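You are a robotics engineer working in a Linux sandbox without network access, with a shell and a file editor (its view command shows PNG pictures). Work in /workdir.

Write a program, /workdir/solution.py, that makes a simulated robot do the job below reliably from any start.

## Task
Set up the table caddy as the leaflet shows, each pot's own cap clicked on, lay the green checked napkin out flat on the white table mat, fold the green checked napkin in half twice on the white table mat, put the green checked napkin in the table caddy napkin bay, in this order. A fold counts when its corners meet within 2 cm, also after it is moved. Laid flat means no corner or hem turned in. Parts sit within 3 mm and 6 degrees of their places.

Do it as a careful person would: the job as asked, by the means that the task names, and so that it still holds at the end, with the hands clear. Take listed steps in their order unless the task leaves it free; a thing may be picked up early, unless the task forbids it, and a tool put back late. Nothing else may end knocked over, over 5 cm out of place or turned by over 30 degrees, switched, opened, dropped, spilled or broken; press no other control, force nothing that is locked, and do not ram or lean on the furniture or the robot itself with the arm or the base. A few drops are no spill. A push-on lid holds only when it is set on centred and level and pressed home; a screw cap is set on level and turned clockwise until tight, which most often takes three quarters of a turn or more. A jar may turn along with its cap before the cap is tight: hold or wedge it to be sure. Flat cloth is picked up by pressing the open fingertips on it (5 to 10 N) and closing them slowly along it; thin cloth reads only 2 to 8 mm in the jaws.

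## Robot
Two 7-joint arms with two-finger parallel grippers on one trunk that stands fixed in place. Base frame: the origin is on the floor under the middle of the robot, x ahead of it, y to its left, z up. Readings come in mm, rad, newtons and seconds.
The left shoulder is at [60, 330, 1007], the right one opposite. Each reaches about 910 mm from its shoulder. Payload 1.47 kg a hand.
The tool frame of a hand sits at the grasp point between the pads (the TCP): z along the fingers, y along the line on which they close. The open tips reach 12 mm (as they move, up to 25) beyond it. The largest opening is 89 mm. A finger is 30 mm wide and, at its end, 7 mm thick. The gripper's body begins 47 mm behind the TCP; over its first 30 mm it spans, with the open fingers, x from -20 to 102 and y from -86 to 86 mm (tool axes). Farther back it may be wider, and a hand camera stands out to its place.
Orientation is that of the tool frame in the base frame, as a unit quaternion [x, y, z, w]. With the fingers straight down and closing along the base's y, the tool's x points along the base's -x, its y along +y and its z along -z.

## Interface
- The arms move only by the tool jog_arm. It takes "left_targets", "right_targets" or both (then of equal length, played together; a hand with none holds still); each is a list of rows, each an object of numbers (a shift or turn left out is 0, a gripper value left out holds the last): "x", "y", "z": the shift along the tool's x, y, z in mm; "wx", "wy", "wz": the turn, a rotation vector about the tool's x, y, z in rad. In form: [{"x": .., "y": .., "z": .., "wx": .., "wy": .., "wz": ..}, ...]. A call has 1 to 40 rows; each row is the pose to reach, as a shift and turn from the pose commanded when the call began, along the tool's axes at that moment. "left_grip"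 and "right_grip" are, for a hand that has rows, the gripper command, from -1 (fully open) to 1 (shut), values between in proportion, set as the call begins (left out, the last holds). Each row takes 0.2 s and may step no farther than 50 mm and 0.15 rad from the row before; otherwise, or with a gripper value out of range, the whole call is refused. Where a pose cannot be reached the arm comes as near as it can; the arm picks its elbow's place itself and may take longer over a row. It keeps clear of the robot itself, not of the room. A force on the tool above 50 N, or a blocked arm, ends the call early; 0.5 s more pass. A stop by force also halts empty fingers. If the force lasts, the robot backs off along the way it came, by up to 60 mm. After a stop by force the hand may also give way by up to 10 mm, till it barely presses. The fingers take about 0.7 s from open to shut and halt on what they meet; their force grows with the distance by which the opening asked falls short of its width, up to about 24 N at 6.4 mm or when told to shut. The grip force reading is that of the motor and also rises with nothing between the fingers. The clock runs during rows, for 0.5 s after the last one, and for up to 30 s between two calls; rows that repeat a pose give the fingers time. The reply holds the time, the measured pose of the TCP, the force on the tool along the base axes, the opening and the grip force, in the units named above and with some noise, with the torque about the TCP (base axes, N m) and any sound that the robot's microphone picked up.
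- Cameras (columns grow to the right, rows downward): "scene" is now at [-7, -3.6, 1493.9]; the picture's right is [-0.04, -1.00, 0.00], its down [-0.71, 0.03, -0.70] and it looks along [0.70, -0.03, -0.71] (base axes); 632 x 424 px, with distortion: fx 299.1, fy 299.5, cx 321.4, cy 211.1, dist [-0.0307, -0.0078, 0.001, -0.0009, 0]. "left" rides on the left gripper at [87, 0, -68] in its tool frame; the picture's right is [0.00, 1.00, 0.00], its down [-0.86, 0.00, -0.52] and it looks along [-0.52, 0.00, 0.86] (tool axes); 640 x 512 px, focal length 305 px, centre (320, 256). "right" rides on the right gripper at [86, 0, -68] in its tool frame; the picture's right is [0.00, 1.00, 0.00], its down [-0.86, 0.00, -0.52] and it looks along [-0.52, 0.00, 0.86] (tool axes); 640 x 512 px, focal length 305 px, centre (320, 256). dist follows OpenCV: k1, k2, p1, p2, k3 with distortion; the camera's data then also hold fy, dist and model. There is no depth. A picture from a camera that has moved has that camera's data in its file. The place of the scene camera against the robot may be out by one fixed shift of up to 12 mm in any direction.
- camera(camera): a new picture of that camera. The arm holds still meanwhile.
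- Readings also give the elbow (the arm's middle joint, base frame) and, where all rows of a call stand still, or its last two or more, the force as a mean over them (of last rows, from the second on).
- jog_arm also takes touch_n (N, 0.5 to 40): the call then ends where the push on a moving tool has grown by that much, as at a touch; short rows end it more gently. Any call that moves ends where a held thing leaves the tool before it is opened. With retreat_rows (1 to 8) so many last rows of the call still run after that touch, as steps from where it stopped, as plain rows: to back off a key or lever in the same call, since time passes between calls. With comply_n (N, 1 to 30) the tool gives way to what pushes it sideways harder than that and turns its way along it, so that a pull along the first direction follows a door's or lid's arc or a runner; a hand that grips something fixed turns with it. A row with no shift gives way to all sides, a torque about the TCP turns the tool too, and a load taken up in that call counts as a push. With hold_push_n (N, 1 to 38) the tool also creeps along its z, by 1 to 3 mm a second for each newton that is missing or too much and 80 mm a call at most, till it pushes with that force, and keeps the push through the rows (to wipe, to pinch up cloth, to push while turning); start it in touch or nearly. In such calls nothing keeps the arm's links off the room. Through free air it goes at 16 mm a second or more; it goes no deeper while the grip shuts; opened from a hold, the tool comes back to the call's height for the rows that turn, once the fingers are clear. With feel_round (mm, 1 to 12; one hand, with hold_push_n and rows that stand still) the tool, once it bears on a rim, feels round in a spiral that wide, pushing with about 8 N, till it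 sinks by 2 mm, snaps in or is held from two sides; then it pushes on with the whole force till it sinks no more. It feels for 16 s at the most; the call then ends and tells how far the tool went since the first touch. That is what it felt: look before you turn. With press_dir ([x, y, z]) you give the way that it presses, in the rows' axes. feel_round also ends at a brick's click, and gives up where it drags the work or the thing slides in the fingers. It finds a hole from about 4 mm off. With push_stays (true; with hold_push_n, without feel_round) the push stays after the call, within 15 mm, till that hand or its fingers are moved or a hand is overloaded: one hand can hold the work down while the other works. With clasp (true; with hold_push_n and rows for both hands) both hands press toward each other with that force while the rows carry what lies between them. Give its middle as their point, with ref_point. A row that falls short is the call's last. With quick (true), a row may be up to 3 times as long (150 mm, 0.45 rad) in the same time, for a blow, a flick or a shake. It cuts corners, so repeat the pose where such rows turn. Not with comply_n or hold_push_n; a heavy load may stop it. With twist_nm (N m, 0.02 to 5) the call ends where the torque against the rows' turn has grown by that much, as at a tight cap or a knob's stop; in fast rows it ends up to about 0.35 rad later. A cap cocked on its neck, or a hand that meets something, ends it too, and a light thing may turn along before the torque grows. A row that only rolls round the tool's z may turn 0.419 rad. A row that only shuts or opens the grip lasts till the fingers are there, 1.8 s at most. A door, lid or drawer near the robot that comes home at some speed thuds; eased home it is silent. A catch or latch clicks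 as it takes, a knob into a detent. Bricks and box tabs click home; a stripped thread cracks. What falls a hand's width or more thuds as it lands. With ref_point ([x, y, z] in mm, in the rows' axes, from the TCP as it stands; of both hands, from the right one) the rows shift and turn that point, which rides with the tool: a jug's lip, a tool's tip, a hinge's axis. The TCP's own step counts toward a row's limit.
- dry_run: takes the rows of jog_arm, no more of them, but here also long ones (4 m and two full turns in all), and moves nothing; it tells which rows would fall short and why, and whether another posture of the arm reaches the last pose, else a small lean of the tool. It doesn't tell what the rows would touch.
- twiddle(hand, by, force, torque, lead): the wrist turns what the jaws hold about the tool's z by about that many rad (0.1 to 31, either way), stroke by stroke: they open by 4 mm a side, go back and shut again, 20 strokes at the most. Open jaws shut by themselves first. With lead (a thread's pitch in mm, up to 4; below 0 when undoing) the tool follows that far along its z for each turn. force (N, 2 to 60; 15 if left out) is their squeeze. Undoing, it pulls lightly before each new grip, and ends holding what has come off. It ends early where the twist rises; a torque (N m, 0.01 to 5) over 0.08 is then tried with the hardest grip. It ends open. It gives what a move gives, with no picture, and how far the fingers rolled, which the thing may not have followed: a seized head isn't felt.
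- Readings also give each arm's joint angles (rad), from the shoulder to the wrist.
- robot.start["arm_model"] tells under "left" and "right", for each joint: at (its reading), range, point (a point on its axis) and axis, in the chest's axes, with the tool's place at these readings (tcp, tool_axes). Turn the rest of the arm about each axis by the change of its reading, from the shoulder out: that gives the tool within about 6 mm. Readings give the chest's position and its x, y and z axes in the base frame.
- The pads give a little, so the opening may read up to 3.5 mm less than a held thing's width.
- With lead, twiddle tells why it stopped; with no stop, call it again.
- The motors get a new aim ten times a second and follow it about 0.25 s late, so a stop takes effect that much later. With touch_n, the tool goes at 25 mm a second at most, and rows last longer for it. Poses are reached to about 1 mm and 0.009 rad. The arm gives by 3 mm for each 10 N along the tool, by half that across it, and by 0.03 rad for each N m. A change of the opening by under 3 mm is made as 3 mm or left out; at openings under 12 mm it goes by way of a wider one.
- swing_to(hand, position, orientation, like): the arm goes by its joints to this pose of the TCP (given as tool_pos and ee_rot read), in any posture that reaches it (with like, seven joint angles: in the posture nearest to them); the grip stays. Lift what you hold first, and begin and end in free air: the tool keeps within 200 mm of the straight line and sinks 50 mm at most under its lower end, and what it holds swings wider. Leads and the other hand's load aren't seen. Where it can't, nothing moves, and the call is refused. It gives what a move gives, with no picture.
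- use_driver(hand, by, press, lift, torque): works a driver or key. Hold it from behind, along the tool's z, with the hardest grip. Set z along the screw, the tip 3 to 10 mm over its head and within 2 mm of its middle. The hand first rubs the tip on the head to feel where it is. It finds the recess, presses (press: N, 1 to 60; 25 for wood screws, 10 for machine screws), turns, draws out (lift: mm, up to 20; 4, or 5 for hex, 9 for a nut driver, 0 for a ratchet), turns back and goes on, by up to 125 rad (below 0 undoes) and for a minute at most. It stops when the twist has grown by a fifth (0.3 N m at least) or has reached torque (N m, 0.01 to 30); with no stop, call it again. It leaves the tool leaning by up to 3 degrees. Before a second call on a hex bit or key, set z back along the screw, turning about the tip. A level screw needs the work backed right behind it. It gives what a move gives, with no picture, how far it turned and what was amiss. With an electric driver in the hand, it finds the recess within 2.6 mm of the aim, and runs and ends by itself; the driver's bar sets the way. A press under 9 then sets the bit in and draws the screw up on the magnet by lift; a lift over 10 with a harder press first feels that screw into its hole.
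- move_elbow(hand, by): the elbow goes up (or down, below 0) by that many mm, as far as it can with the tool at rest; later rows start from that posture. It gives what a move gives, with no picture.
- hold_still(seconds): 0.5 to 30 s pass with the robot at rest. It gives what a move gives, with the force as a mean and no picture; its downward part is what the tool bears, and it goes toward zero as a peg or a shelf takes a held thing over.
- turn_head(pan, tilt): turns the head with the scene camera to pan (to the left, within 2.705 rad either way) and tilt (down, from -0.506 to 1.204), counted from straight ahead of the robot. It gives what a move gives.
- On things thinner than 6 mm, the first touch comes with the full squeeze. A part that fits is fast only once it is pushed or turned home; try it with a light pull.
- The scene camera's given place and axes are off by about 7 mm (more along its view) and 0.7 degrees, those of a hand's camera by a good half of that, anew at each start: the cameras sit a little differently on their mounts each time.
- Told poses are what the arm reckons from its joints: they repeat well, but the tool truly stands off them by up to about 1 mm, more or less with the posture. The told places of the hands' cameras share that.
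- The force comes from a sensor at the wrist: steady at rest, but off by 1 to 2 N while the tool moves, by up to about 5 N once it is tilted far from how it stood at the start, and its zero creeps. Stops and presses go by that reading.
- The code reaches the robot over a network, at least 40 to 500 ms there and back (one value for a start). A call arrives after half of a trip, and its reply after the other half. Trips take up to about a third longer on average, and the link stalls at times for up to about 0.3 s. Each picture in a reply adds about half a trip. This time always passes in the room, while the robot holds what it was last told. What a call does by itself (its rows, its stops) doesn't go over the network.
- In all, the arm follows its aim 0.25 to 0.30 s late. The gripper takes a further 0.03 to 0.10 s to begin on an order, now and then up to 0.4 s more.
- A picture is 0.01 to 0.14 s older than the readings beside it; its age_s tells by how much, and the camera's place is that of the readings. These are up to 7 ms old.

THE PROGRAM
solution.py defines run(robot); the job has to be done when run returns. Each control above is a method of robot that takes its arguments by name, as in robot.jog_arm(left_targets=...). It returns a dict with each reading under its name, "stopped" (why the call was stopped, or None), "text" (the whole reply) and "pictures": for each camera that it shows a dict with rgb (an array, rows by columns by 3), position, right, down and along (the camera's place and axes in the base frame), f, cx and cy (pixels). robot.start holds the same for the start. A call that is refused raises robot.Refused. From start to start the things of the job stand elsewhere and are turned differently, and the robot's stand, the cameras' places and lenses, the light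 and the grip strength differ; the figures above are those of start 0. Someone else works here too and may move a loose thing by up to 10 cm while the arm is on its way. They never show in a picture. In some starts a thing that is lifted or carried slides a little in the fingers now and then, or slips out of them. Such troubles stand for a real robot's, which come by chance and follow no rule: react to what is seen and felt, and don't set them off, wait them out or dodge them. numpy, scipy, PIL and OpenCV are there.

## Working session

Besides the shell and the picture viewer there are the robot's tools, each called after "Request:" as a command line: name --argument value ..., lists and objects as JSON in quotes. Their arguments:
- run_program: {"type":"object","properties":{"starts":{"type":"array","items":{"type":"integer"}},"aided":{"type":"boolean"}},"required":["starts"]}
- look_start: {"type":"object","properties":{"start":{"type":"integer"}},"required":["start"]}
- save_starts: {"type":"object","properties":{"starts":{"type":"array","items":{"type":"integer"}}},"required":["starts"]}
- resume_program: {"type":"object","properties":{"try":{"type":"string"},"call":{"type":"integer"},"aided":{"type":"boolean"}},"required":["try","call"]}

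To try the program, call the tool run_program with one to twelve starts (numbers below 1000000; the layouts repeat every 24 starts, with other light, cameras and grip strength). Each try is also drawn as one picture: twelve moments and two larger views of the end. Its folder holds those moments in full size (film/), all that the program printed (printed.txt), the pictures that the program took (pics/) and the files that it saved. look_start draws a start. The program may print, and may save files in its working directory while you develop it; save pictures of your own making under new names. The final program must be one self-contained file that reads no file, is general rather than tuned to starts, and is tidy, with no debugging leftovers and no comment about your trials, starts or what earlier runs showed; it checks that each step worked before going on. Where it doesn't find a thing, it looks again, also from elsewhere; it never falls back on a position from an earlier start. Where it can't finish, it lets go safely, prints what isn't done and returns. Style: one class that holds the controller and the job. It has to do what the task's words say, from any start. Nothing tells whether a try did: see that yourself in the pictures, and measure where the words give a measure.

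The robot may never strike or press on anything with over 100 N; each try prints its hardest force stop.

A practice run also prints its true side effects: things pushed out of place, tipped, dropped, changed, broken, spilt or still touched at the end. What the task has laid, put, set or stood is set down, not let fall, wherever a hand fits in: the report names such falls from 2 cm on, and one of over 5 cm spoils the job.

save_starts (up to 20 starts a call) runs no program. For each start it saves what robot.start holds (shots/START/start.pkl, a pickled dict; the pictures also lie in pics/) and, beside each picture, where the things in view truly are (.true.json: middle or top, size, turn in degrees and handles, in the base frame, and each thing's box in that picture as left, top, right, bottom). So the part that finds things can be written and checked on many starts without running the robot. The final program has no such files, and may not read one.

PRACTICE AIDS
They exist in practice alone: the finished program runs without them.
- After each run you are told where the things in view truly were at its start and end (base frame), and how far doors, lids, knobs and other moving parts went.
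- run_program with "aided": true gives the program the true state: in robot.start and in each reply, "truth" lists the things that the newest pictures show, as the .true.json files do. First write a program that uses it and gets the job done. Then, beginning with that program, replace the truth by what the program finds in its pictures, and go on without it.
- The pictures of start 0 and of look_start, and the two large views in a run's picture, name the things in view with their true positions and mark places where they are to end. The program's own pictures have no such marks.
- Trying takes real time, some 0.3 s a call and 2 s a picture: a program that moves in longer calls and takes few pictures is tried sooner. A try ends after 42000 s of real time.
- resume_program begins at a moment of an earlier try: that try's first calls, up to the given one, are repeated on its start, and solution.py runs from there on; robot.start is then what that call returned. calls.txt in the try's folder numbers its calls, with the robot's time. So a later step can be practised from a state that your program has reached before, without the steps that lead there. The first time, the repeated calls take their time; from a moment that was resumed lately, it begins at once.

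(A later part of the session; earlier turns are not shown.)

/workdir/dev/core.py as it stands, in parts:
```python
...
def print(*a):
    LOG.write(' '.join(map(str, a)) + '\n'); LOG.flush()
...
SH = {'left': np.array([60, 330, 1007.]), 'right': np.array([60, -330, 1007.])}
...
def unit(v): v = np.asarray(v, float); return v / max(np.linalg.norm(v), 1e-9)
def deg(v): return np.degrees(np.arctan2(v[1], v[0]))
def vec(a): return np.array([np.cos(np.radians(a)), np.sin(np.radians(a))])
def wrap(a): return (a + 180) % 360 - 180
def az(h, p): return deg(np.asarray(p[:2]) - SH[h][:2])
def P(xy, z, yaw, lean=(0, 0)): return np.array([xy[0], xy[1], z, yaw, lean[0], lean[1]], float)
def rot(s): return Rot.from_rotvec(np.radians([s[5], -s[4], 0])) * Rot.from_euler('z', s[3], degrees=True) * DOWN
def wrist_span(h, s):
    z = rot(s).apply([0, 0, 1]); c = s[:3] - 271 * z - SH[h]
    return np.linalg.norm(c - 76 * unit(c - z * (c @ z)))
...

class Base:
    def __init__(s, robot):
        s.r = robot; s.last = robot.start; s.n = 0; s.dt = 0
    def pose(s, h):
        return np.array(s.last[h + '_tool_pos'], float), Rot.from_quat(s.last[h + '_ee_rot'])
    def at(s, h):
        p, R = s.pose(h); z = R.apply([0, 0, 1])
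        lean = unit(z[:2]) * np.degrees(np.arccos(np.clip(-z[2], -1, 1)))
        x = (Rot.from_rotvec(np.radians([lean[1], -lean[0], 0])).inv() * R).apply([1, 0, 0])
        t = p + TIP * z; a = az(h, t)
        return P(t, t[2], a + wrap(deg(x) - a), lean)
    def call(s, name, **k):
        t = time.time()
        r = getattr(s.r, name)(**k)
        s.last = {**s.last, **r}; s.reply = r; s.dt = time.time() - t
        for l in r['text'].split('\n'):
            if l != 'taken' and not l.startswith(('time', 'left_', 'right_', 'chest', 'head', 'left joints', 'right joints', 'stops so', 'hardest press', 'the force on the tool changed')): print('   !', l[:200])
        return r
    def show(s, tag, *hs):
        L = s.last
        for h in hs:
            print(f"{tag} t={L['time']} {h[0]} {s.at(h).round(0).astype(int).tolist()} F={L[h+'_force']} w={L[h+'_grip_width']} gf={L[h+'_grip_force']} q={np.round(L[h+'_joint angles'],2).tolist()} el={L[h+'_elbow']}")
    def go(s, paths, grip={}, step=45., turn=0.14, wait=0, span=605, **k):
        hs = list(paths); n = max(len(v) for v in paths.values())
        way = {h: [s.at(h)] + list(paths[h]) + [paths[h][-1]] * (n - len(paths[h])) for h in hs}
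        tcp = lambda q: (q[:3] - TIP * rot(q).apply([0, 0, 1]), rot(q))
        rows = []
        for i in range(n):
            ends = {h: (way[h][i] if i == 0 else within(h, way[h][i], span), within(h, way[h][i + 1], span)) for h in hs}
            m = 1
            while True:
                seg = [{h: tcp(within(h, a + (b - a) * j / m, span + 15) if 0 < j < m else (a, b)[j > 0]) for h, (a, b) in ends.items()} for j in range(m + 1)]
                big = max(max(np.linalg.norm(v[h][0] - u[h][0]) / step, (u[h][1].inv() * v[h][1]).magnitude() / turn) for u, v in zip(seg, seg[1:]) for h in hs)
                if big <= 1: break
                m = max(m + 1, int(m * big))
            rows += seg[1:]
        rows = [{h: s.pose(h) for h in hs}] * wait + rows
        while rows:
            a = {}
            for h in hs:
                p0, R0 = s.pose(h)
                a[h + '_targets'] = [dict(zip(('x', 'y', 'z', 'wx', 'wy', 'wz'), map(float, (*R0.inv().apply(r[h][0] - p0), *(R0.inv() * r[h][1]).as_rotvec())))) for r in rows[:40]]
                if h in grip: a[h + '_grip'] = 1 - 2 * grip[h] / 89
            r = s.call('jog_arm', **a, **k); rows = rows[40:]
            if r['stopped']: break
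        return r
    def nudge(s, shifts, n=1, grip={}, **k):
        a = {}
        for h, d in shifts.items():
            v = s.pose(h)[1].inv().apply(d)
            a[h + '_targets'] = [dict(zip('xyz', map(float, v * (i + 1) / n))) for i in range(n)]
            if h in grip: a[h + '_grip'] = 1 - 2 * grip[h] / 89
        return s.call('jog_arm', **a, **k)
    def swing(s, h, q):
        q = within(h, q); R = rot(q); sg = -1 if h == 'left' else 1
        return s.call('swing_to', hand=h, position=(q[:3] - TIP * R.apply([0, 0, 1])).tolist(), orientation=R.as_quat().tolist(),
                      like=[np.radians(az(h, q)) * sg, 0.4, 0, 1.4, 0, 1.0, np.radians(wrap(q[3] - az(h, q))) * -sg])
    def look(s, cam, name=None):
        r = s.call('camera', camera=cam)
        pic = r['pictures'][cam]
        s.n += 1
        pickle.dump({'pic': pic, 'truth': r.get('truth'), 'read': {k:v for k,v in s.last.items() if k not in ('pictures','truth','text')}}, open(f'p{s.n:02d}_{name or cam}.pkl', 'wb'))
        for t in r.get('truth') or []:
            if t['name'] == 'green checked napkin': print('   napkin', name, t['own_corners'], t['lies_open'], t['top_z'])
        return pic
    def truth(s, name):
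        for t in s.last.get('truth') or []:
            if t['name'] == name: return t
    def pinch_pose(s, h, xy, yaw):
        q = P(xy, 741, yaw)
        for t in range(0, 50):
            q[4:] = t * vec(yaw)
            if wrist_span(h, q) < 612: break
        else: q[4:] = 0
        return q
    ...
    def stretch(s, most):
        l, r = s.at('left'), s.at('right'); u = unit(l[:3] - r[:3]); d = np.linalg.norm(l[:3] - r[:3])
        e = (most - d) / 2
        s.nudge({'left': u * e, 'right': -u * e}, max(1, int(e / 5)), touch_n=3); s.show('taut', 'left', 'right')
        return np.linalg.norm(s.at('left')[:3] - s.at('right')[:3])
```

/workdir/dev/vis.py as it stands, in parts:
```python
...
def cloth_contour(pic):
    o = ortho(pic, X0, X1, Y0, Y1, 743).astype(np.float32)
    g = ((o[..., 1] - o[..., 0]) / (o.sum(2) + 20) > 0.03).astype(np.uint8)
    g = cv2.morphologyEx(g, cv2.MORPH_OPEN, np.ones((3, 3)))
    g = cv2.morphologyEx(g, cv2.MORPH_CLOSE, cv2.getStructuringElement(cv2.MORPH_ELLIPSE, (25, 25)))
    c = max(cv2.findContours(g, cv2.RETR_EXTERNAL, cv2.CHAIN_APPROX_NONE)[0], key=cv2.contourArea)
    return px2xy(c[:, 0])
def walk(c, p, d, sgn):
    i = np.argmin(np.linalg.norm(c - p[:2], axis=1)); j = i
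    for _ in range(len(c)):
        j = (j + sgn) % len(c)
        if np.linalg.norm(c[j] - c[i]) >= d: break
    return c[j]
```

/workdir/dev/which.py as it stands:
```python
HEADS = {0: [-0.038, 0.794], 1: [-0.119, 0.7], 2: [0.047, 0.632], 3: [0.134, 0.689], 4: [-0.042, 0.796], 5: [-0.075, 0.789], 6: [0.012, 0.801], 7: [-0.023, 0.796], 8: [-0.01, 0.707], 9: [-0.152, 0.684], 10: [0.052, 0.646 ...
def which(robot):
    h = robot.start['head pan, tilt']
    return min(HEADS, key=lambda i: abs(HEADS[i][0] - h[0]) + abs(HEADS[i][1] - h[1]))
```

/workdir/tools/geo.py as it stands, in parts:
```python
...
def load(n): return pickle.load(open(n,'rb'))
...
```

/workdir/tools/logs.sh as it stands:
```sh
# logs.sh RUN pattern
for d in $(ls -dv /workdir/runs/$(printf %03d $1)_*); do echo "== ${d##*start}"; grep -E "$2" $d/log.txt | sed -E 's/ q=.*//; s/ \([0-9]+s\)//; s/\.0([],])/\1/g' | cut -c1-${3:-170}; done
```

```bash
cd /workdir; bash tools/logs.sh 10 'napkin (hang2|fold2)|^(shut|held).* r \[6[0-9][0-9], (9|10)[0-9], ' 150 | sed 's/   napkin //' | grep -v "^shut"| tail -48
```

```text
== 0
hang2 [[721, 79, 741], [702, 92, 763], [743, 70, 787], [623, 40, 743]] 0.14 934.0
fold2 [[725, 79, 741], [719, 94, 741], [756, 63, 741], [589, 68, 741]] 0.27 792.0
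== 1
held t=157.2 r [656, 98, 745, 0, 13, 0] F=[0.5, 0.3, 1.8] w=2.7 gf=28.3
hang2 [[689, 55, 741], [694, 53, 741], [711, 118, 741], [697, 102, 741]] 0.09 929.0
fold2 [[676, 133, 741], [685, 125, 741], [698, 130, 741], [677, 132, 741]] 0.28 765.0
== 2
held t=156.4 r [642, 99, 752, 0, 10, 0] F=[0.1, 0.1, -0.6] w=3.2 gf=2.9
hang2 [[705, 74, 761], [709, 76, 774], [707, 116, 769], [690, 114, 759]] 0.07 947.0
fold2 [[704, 97, 741], [706, 74, 741], [688, 112, 741], [673, 119, 741]] 0.26 765.0
== 3
held t=146.3 r [656, 99, 745, 0, 13, 0] F=[0.5, 0.1, 1.4] w=3.5 gf=8.4
hang2 [[699, 64, 741], [701, 89, 764], [703, 128, 757], [660, 124, 741]] 0.1 933.0
fold2 [[663, 67, 741], [681, 66, 740], [712, 104, 752], [664, 128, 746]] 0.24 792.0
== 4
held t=147.3 r [691, 100, 755, 0, 22, 0] F=[-0.1, -0.3, -0.4] w=1.5 gf=28.1
hang2 [[709, -38, 747], [753, 86, 776], [733, 115, 760], [691, 222, 746]] 0.25 930.0
fold2 [[702, -32, 741], [711, 42, 742], [742, 110, 764], [641, 190, 743]] 0.28 784.0
== 5
held t=156.2 r [691, 100, 748, 0, 22, 0] F=[0.1, -0.1, 3.1] w=5.2 gf=5.9
hang2 [[763, 100, 778], [757, 76, 781], [736, 126, 772], [723, 103, 749]] 0.1 929.0
fold2 [[733, 98, 741], [726, 88, 741], [724, 103, 742], [693, 118, 741]] 0.25 775.0
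== 6
hang2 [[741, -44, 748], [733, 90, 766], [767, 81, 788], [744, 246, 742]] 0.31 923.0
fold2 [[741, -68, 747], [735, 82, 747], [768, 94, 741], [731, 241, 743]] 0.27 797.0
== 7
hang2 [[748, 59, 770], [737, 55, 775], [764, 82, 774], [766, 88, 746]] 0.12 916.0
fold2 [[746, 84, 741], [733, 56, 741], [753, 99, 741], [745, 117, 741]] 0.26 785.0
== 8
held t=153.9 r [660, 101, 745, 0, 14, 1] F=[2.7, -0.5, 9.9] w=2.9 gf=24.9
hang2 [[618, -3, 747], [641, 24, 743], [718, 158, 741], [690, 192, 742]] 0.19 908.0
fold2 [[584, 41, 741], [641, 67, 742], [726, 79, 744], [685, 157, 743]] 0.24 788.0
== 9
== 10
held t=146.0 r [639, 98, 751, 0, 9, 0] F=[0.1, 0.2, 0.1] w=3.2 gf=5.3
hang2 [[676, 68, 741], [694, 65, 745], [697, 145, 749], [695, 127, 745]] 0.09 932.0
fold2 [[683, 134, 741], [694, 123, 741], [683, 131, 744], [680, 131, 742]] 0.27 757.0
== 11
held t=145.0 r [656, 97, 750, 0, 13, 0] F=[-0.6, -0.5, -0.2] w=2.7 gf=25.0
hang2 [[732, 94, 775], [721, 83, 777], [710, 103, 747], [713, 103, 750]] 0.08 938.0
fold2 [[720, 95, 741], [707, 94, 741], [697, 130, 741], [698, 122, 741]] 0.28 764.0
```

```bash
cd /workdir; python3 tools/multi.py 10 6 0.5 480,930,-150,450 kite mid; for s in 0 9 1; do echo == $s; grep -E "^(touch|shut|held|taut|L|   ! st)" runs/010_start$s/log.txt | sed -E 's/ q=.*//' | sed -n 1,18p | cut -c1-130; done
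```

```text
== 0
   ! stopped in row 1 (left hand): the force on the tool changed by as much as was asked; the commanded pose now lies on the row's
touch t=11.2 l [817, 321, 745, -8, 16, -2] F=[0.6, 0.4, 0.0] w=43.7 gf=0.3
shut t=15.5 l [817, 320, 746, -8, 16, -2] F=[1.0, 0.4, 2.2] w=12.7 gf=22.3
held t=16.8 l [817, 320, 758, -8, 16, -2] F=[-0.1, 0.7, -1.2] w=12.7 gf=21.7
   ! stopped in row 1 (right hand): the force on the tool changed by as much as was asked; the commanded pose now lies on the row'
touch t=32.7 r [661, 52, 741, 39, 5, 4] F=[-0.5, 0.3, 1.1] w=49.9 gf=0.2
shut t=37.5 r [661, 52, 742, 39, 5, 4] F=[-0.5, 0.9, 2.9] w=1.9 gf=23.5
held t=38.7 r [661, 52, 755, 39, 5, 4] F=[-0.8, 0.5, -0.1] w=1.9 gf=24.1
   ! stopped in row 10 (left hand): the force on the tool changed by as much as was asked; the commanded pose now lies on the row'
taut t=44.9 l [570, 333, 1068, 30, 0, 0] F=[-0.1, -2.4, -0.2] w=13.2 gf=22.6
taut t=44.9 r [569, -32, 1069, 10, 5, 3] F=[-0.6, 2.8, -0.1] w=1.9 gf=23.8
L 356.7352397706402
   ! stopped in row 1 (right hand): the force on the tool changed by as much as was asked; the commanded pose now lies on the row'
touch t=59.2 r [616, 162, 744, 40, 9, 8] F=[-0.8, 0.0, 0.0] w=43.9 gf=0.0
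shut t=68.0 r [616, 162, 745, 40, 9, 8] F=[-0.4, 0.1, 2.5] w=1.2 gf=3.9
held t=69.0 r [615, 161, 756, 40, 9, 8] F=[-0.7, 0.2, -0.5] w=1.2 gf=3.8
   ! stopped in row 7 (right hand): the held thing left the tool; the commanded pose is now the measured one
taut t=75.1 l [700, 268, 1085, 90, 13, -2] F=[0.6, 0.6, -0.8] w=13.2 gf=22.4
== 9
   ! stopped in row 1 (left hand): the force on the tool changed by as much as was asked; the commanded pose now lies on the row's
touch t=11.6 l [816, 313, 745, -8, 16, -2] F=[0.3, -0.5, 0.7] w=43.6 gf=0.2
shut t=16.4 l [816, 313, 746, -8, 16, -3] F=[-0.5, -0.3, 2.9] w=11.6 gf=27.0
held t=17.7 l [816, 313, 759, -8, 16, -2] F=[0.1, 0.1, 0.1] w=11.6 gf=26.7
   ! stopped in row 1 (right hand): the force on the tool changed by as much as was asked; the commanded pose now lies on the row'
touch t=33.5 r [667, 33, 741, 37, 4, 3] F=[-0.2, 0.2, 1.2] w=50.0 gf=0.3
shut t=42.6 r [668, 34, 746, 37, 4, 3] F=[-0.3, -0.2, 6.3] w=6.4 gf=11.4
held t=45.1 r [666, 34, 756, 37, 4, 3] F=[0.3, 0.6, -0.3] w=2.0 gf=26.9
   ! stopped in row 11 (left hand): the force on the tool changed by as much as was asked; the commanded pose now lies on the row'
taut t=51.8 l [570, 342, 1069, 30, 0, 0] F=[0.2, -2.0, 0.1] w=12.0 gf=26.5
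taut t=51.8 r [570, -43, 1069, 10, 5, 3] F=[0.0, 1.6, -0.1] w=2.0 gf=26.6
L 376.90867780826335
   ! stopped in row 1 (right hand): the force on the tool changed by as much as was asked; the commanded pose now lies on the row'
touch t=65.7 r [625, 160, 745, 42, 10, 9] F=[0.4, 0.1, 0.7] w=44.0 gf=0.1
shut t=74.8 r [626, 159, 746, 42, 10, 9] F=[0.5, -0.3, 2.8] w=2.4 gf=4.5
held t=76.0 r [624, 159, 758, 42, 10, 9] F=[0.4, -0.1, 0.0] w=2.0 gf=3.7
   ! stopped in row 7 (left hand): the force on the tool changed by as much as was asked; the commanded pose now lies on the row's
taut t=82.5 l [700, 258, 1085, 90, 13, -2] F=[0.1, -0.1, -0.2] w=12.0 gf=26.8
== 1
   ! stopped in row 1 (left hand): the force on the tool changed by as much as was asked; the commanded pose now lies on the row's
touch t=10.5 l [816, 315, 745, -8, 16, -2] F=[0.3, 0.2, -0.1] w=43.9 gf=0.0
shut t=15.2 l [816, 315, 746, -8, 16, -2] F=[1.2, 0.1, 2.5] w=11.9 gf=27.5
held t=16.3 l [816, 315, 759, -8, 16, -2] F=[0.6, -0.1, -0.3] w=11.9 gf=27.6
   ! stopped in row 1 (right hand): the force on the tool changed by as much as was asked; the commanded pose now lies on the row'
touch t=31.2 r [671, 45, 741, 16, 7, 2] F=[0.6, 0.2, 0.6] w=50.0 gf=0.4
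shut t=39.5 r [671, 46, 743, 16, 7, 2] F=[-0.6, 0.6, 3.9] w=2.7 gf=5.6
held t=40.5 r [671, 45, 755, 16, 7, 2] F=[0.5, 0.1, 0.0] w=2.4 gf=3.9
   ! stopped in row 10 (right hand): the force on the tool changed by as much as was asked; the commanded pose now lies on the row
taut t=45.9 l [570, 339, 1070, 30, 0, 0] F=[0.0, -2.4, -0.4] w=11.9 gf=27.7
taut t=45.9 r [569, -39, 1070, 10, 5, 3] F=[0.3, 2.5, -0.1] w=2.4 gf=3.9
L 369.5774864608477
   ! stopped in row 1 (right hand): the force on the tool changed by as much as was asked; the commanded pose now lies on the row'
touch t=58.6 r [616, 170, 744, 38, 11, 8] F=[0.1, -0.1, 0.7] w=44.5 gf=0.1
shut t=66.4 r [616, 171, 745, 38, 11, 9] F=[0.7, -0.8, 3.0] w=2.0 gf=8.0
held t=67.4 r [615, 170, 757, 38, 11, 9] F=[0.2, 0.0, 0.3] w=2.0 gf=7.7
   ! stopped in row 4 (right hand): the force on the tool changed by as much as was asked; the commanded pose now lies on the row'
taut t=72.3 l [700, 247, 1085, 90, 13, -2] F=[0.4, -1.6, -0.6] w=12.2 gf=28.2
```

View /workdir/view/a.png

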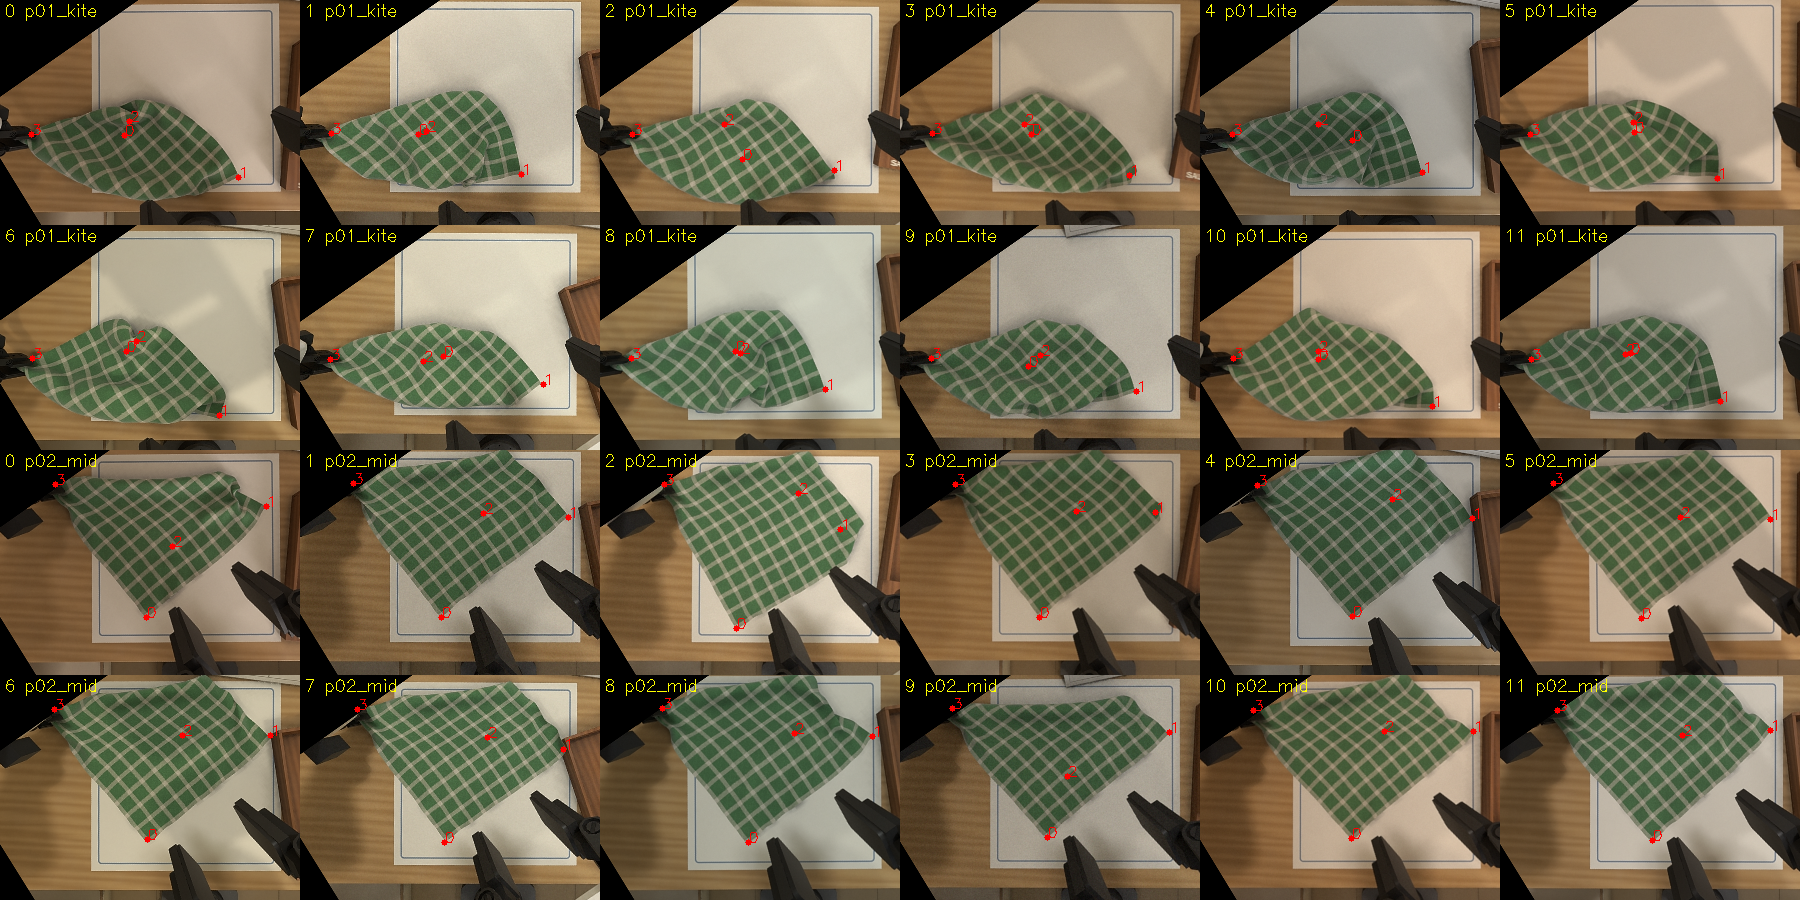

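```bash
cd /workdir; python3 - <<'E'
s=open('dev/core.py').read()
old=s[s.index('def wrist_span'):s.index('class Base')]
new='''def wrist(h, s):
    z = rot(s).apply([0, 0, 1]); c = s[:3] - 271 * z - SH[h]
    return c - 76 * unit(c - z * (c @ z))
def wrist_span(h, s): return np.linalg.norm(wrist(h, s))
def shoulder(h, s):
    w = wrist(h, s); d = np.linalg.norm(w)
    return np.degrees(np.arccos(w[2] / d) - np.arccos(np.clip((297.7 ** 2 + d * d - 351.2 ** 2) / (2 * 297.7 * d), -1, 1))) - 10.2
def within(h, s, span=605):
    """s leant outward or inward as far as the arm needs"""
    r = vec(az(h, s)); c = s[:3] - SH[h]
    top = 74 + np.degrees(np.arctan2(c[2], np.hypot(c[0], c[1])))
    s = s.copy()
    while wrist_span(h, s) > span and s[4:] @ r < top: s[4:] += 0.5 * r
    while shoulder(h, s) < 16 and wrist_span(h, s) < span - 3 and s[4:] @ r > -40: s[4:] -= 0.5 * r
    return s

'''
s=s.replace(old,new)
s=s.replace("""        for l in r['text'].split('\\n'):
""","""        if r['left_elbow'][1] > 385 and s.last['time'] > 6: print('   ! ELBOW', r['left_elbow'], r['left_joint angles'])
        for l in r['text'].split('\\n'):
            if 'as much as was asked' in l: continue
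""")
s=s.replace("if big <= 1: break","if big <= 1 or m > 60: break")
open('dev/core.py','w').write(s)
E
cat > dev/e8.py <<'E'
def U(q, dz): return q + [0, 0, dz, 0, 0, 0]
def pair(x, z, ym, d, yl, yr, lean=(0, 0)): return P((x, ym + d / 2), z, yl, lean), P((x, ym - d / 2), z, yr, lean)
N = 'green checked napkin'
PARK = P((680, 390), 900, 0)
def survey(b, name, at=(660, 70)):
    b.go({'right': [P(at, 990, 30, 28 * vec(30))]}, {'right': 89}, step=48)
    pic = b.look('right', name)
    return pic, np.array(b.truth(N)['own_corners'])[:, :2]
def order(K):
    o = np.argsort(K[:, 0]); nl, nr = sorted(o[:2], key=lambda i: -K[i, 1]); fl, fr = sorted(o[2:], key=lambda i: -K[i, 1])
    return nl, nr, fl, fr
def slide(b, spec, force):
    ends = [within(h, P(e, 741, 0), 612) for h, (a, e) in spec.items()]
    ln = max((q[4:] for q in ends), key=np.linalg.norm); yaw = deg(ln) if np.linalg.norm(ln) > 1 else 0
    dip = 15 * np.sin(np.radians(np.linalg.norm(ln)))
    b.go({h: [P(a, 830, yaw, ln), P(a, 741 + dip + 10, yaw, ln)] for h, (a, e) in spec.items()}, {h: 0 for h in spec}, step=48, span=640)
    for h in spec: b.nudge({h: [0, 0, -30]}, touch_n=3)
    n = int(max(np.linalg.norm(e - a) for a, e in spec.values()) / 12) + 1
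    kw = dict(hold_push_n=force, press_dir=b.pose(h)[1].inv().apply([0, 0, -1]).tolist())
    b.nudge({h: [0, 0, 0] for h in spec}, 2, **kw)
    b.nudge({h: [*(e - a), 0] for h, (a, e) in spec.items()}, n, **kw); b.show('slid', *spec)
    b.nudge({h: [0, 0, 90] for h in spec}, 2)
def ridge(b, spec, w, force, layers=1):
    dip = {h: 15 * np.sin(np.radians(np.hypot(*q[4:]))) for h, q in spec.items()}
    b.go({h: [U(q, 80), U(q, dip[h] + 6 + 4 * layers)] for h, q in spec.items()}, {h: w for h in spec}, step=48, span=640)
    for h in spec:
        b.nudge({h: [0, 0, -40]}, touch_n=4)
        d = b.pose(h)[1].inv().apply([0, 0, -1]).tolist()
        b.nudge({h: [0, 0, 0]}, 3, hold_push_n=force, press_dir=d); b.show('press', h)
        b.nudge({h: [0, 0, 0]}, 1, {h: 0}, hold_push_n=force, press_dir=d); b.show('shut', h)
    b.nudge({h: [0, 0, 25] for h in spec}, 2); b.show('held', *spec)
def run(robot):
    b = Base(robot); k = which(robot) % 12
    def both(W, **kw): return b.go({'left': [w[0] for w in W], 'right': [w[1] for w in W]}, **kw)
    b.swing('left', P((760, 320), 870, 0))
    b.swing('right', P((600, -330), 930, 0))
    A = np.array([834, 322.]); hem = vec(172); inw = vec(262)
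    ridge(b, {'left': b.pinch_pose('left', A + 17 * hem + 10 * inw, -8)}, 44, 7)
    q = b.at('left')
    b.go({'left': [P((780, 290), 900, q[3]), P((660, -70), 1180, 65), P((660, -40), 1140, 65), P((660, 100), 1080, 65), P((660, 375), 770, 60)]}); b.show('kite', 'left')
    b.go({'right': [P((660, 60), 960, 35, 28 * vec(35))]}, step=48)
    c = cloth_contour(b.look('right', 'kite'))
    C = np.array(b.truth(N)['own_corners'][1])
    sgn = max((1, -1), key=lambda s: walk(c, C, 70, s)[0])
    t = unit(walk(c, C, 90, sgn) - walk(c, C, 20, sgn)); n = np.array([-t[1], t[0]]); n *= np.sign(n @ (c.mean(0) - C[:2]))
    ln = 90
    while ln < 200 and abs((walk(c, C, ln + 10, sgn) - walk(c, C, 50, sgn)) @ n) < 12: ln += 10
    s = max(80, ln - 35)
    p = walk(c, C, s, sgn) + 15 * n
    ridge(b, {'right': b.pinch_pose('right', p, deg(t))}, 50, 7)
    l, r = b.at('left'), b.at('right')
    both([(U(l, 120) - [10, 0, 0, 0, 0, 0], U(r, 120) - [20, 0, 0, 0, 0, 0]), pair(610, 1050, 140, 290, 30, 10)])
    d = b.stretch(420) - 8; print('L', d)
    both([pair(480, 1010, 140, d, 30, 10), pair(480, 950, 140, d, 30, 10), pair(600, 890, 140, d, 30, 10), pair(790, 790, 150, d, 30, 10), pair(850, 760, 150, d, 30, 10)], step=38); b.show('mid', 'left')
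    r = b.at('right')
    b.go({'right': [r + [-25, -10, 60, 0, 0, 0], P((680, 60), 980, 35, 28 * vec(35))]}, {'right': 60}, wait=1, step=48)
    c = cloth_contour(b.look('right', 'mid'))
    K = np.array(b.truth(N)['own_corners'])
    D = min(K[[0, 2]], key=lambda q: q[0])[:2]
    e = sorted([unit(walk(c, D, 110, s) - walk(c, D, 20, s)) for s in (1, -1)], key=lambda v: -v[1])
    hem = e[0]; inw = np.array([hem[1], -hem[0]])
    ridge(b, {'right': b.pinch_pose('right', D + 20 * hem + 30 * inw, deg(hem))}, 44, 7)
    l, r = b.at('left'), b.at('right')
    both([(U(l, 150) - [60, 20, 0, 0, 0, 0], U(r, 150) + [20, -60, 0, 0, 0, 0]), pair(700, 1085, 100, 260, 90, 90)])
    d = b.stretch(350) - 5; print('L', d)
    pr = lambda x, z, lean=(0, 0): pair(x, z, 100, d, 90, 90, lean)
    xr = 520
    both([pr(860, 1085), pr(858, 1050), pr(810, 990), pr(620, 790), pr(xr, 756)], step=35); b.show('laid', 'left', 'right')
    both([pr(xr - 35, 775), pr(xr - 35, 850), pr(xr + 80, 900)], grip={'left': 36, 'right': 36}, wait=1, step=30); b.show('off', 'left')
    b.go({'left': [PARK]}, step=48)
    pic, K = survey(b, 'laid')
    nl, nr, fl, fr = order(K)
    u = unit(K[fl] - K[fr]); v = np.array([u[1], -u[0]])
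    slide(b, {'left': (K[fl] - 25 * u - 25 * v, np.array([888 - 25, 100 + 168 - 25.])), 'right': (K[fr] + 25 * u - 25 * v, np.array([888 - 25, 100 - 168 + 25.]))}, 6)
    b.go({'left': [PARK]}, step=48)
    pic, K = survey(b, 'flat')
    # fold 1
    nl, nr, fl, fr = order(K)
    ml, mr = (K[nl] + K[fl]) / 2, (K[nr] + K[fr]) / 2; u = unit(ml - mr)
    ridge(b, {'left': b.pinch_pose('left', ml - 20 * u, deg(u)), 'right': b.pinch_pose('right', mr + 20 * u, deg(u))}, 44, 7)
    l, r = b.at('left'), b.at('right'); d = np.linalg.norm(l[:2] - r[:2])
    pr = lambda x, z, lean=(0, 0): pair(x, z, 100, d, 90, 90, lean)
    ln = (30, 0)
    both([(U(l, 150), U(r, 150)), pr(800, 915), pr(790, 880), pr(680, 790, ln), pr(590, 750, ln)], step=28, span=625); b.show('laid1', 'left', 'right')
    both([pr(555, 775, ln), pr(550, 830, ln), pr(620, 900)], grip={'left': 30, 'right': 30}, wait=1, step=25)
    b.go({'left': [PARK]}, step=48)
    pic, K = survey(b, 'fold1', (620, 50))
    # fold 2
    l, r = (K[nl] + K[fl]) / 2, (K[nr] + K[fr]) / 2; u = unit(l - r); v = np.array([u[1], -u[0]]); m = (l + r) / 2
    w, f = ((36, 10), (28, 10), (36, 14), (44, 10), (28, 14), (22, 10), (36, 10), (44, 10), (36, 14), (50, 14), (28, 10), (40, 12))[k]
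    if k < 6:
        ridge(b, {'right': b.pinch_pose('right', m - 84 * v, deg(v))}, w, f, 2)
        r = b.at('right'); x = r[0]; fw = r[4]
        b.go({'right': [U(r, 165)]}, step=25, span=635)
        b.look('scene', 'hang2')
        ln = (fw, 30); x = 650
        b.go({'right': [P((x, 150), 925, 0, (fw, 12)), P((x, 135), 880, 0, (fw, 12)), P((x, 40), 790, 0, ln), P((x, -30), 755, 0, ln)]}, step=25, span=635); b.show('laid2', 'right')
        b.go({'right': [P((x, -55), 785, 0, ln), P((x, -60), 880, 0, ln)]}, {'right': 36}, wait=1, step=25)
        side = 'right'
    else:
        b.go({'right': [P((560, -60), 900, 0, (25, 0))]}, step=48)
        ridge(b, {'left': b.pinch_pose('left', m - 20 * v, deg(v)), 'right': P(m - 147 * v, 741, deg(v), 28 * v)}, w, f, 2)
        l, r = b.at('left'), b.at('right'); d = np.linalg.norm(l[:2] - r[:2]); dz = r[2] - l[2]
        both([(U(l, 160), U(r, 160))], step=25, span=635)
        b.look('scene', 'hang2')
        def duo(x, y, z, a, ln=(0, 0)): return P(np.array([x, y]) + d / 2 * vec(a), z, a, ln), P(np.array([x, y]) - d / 2 * vec(a), z + dz, a, 28 * vec(a) + ln)
        if k < 9:
            ln = (0, 15)
            both([duo(650, 120, 925, 0), duo(650, 110, 880, 0), duo(650, 30, 790, 0, ln), duo(650, -30, 752, 0, ln)], step=25, span=635); b.show('laid2', 'left', 'right')
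            both([duo(650, -55, 785, 0, ln), duo(650, -55, 880, 0, ln)], grip={'left': 30, 'right': 30}, wait=1, step=25, span=635)
            side = 'right'
        else:
            ln = (25, 0)
            both([duo(690, 80, 930, 45), duo(760, 70, 930, 90), duo(790, 60, 915, 90), duo(780, 60, 880, 90), duo(680, 60, 790, 90, ln), duo(600, 60, 752, 90, ln)], step=25, span=635); b.show('laid2', 'left', 'right')
            both([duo(565, 60, 780, 90, ln), duo(580, 60, 880, 90)], grip={'left': 30, 'right': 30}, wait=1, step=25, span=635)
            side = 'near'
        l = b.at('left')
        b.go({'left': [l + [20, 60, 30, 0, 0, 0], PARK]}, step=48)
    pic, K = survey(b, 'fold2', (600, 0))
    bay = b.truth('table caddy napkin bay') or [t for t in robot.start['truth'] if 'bay' in t['name']][0]
    print(bay)
    c = cloth_contour(pic).astype(np.float32)
    box = cv2.boxPoints(cv2.minAreaRect(c)); mids = (box + np.roll(box, 1, 0)) / 2
    e = mids[np.argmin(mids[:, 1] if side == 'right' else mids[:, 0])]; inw = unit(box.mean(0) - e)
    print('box', box.round().tolist(), 'edge', e, deg(inw))
    off, w = ((6, 40), (14, 44), (33, 36))[k % 3]
    ridge(b, {'right': b.pinch_pose('right', e + off * inw, wrap(deg(inw) - 90 if side == 'right' else deg(inw) + 90))}, w, 11, 5)
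    r = b.at('right')
    b.go({'right': [r + [50 * inw[0], 50 * inw[1], 60, 0, 0, 0], r + [110 * inw[0], 110 * inw[1], 200, 0, 0, 0]]}, step=25, span=635)
    b.look('scene', 'hang3')
    a = bay.get('turn_deg', bay.get('turn', -90)) + 90; o = np.array(bay['top'][:2]); s = vec(a + 90)
    b.go({'right': [P(o + 140 * s, 960, a), P(o + 110 * s, 930, a), P(o + 20 * s, 830, a, 20 * s), P(o - 60 * s, 762, a, 28 * s)]}, step=25, span=635); b.show('laid3', 'right')
    b.look('scene', 'laid3')
    b.go({'right': [P(o - 80 * s, 800, a, 28 * s), P(o - 80 * s, 880, a, 28 * s)]}, {'right': 30}, wait=1, step=25, span=635)
    b.go({'right': [P(o - [60, 0], 980, 0, (28, 0))]}, {'right': 89}, step=48)
    b.look('right', 'end')
E
python3 -c "
import pickle;D=pickle.load(open('runs/010_start1/p08_fold2.pkl','rb'))
print([t for t in D['truth'] if 'bay' in t['name'] or 'napkin' in t['name']])"
```

```text
[{'name': 'green checked napkin', 'centre': [640.0, 29.0, 744.0], 'corners': [[593.0, -75.0, 763.0], [746.0, -27.0, 741.0], [698.0, 130.0, 741.0], [531.0, 63.0, 741.0]], 'top_z': 765.0, 'own_corners': [[676.0, 133.0, 741.0], [685.0, 125.0, 741.0], [698.0, 130.0, 741.0], [677.0, 132.0, 741.0]], 'lies_open': 0.28}, {'name': 'table caddy napkin bay', 'top': [728.0, -233.0, 746.0], 'size': [200.0, 202.0], 'yaw': -78.0}]
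```

```bash
cd /workdir; sed -i "s/bay.get('turn_deg', bay.get('turn', -90))/bay['yaw']/" dev/e8.py; cat dev/core.py dev/which.py dev/vis.py dev/e8.py > solution.py; python3 -c "
exec(open('solution.py').read().replace(\"open('log.txt', 'w')\",\"__import__('sys').stdout\"))
for h,q in [('left',P((480,330),1010,30)),('left',P((480,330),950,30)),('left',P((610,300),1050,30)),('left',P((485,250),850,90)),('left',P((520,250),756,90)),('left',PARK),('left',P((660,-70),1180,65)),('left',P((700,230),1085,90)),('right',P((600,-330),930,0)),('left',P((550,250),830,90,(30,0)))]:
  w=within(h,q); print(w,wrist_span(h,w),shoulder(h,w))
"
```

```text
[ 480.   330.  1010.    30.   -28.5    0. ] 556.5871690337681 16.007615145644102
[480. 330. 950.  30. -28.   0.] 527.2796674163585 16.189370636926963
[ 610.   300.  1050.    30.    -1.     0.1] 573.9174989594934 16.05567761155
[485.  250.  850.   90.  -19.7   3.7] 470.2813513851159 16.305530323145465
[520. 250. 756.  90.   0.   0.] 391.416000462466 17.430757539562823
[680. 390. 900.   0.   0.   0.] 570.9568618253254 32.06928648542622
[ 660.   -70.  1180.    65.    30.8  -20.5] 604.5276177486618 21.914979696052622
[ 700.   230.  1085.    90.    13.3   -2.1] 604.6000728028109 24.203523346921212
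[ 600.  -330.   930.     0.    -2.5    0. ] 515.0784838036108 16.06147044758537
[550.  250.  830.   90.   -3.1   5.4] 450.3047870553535 16.081045192665666
```

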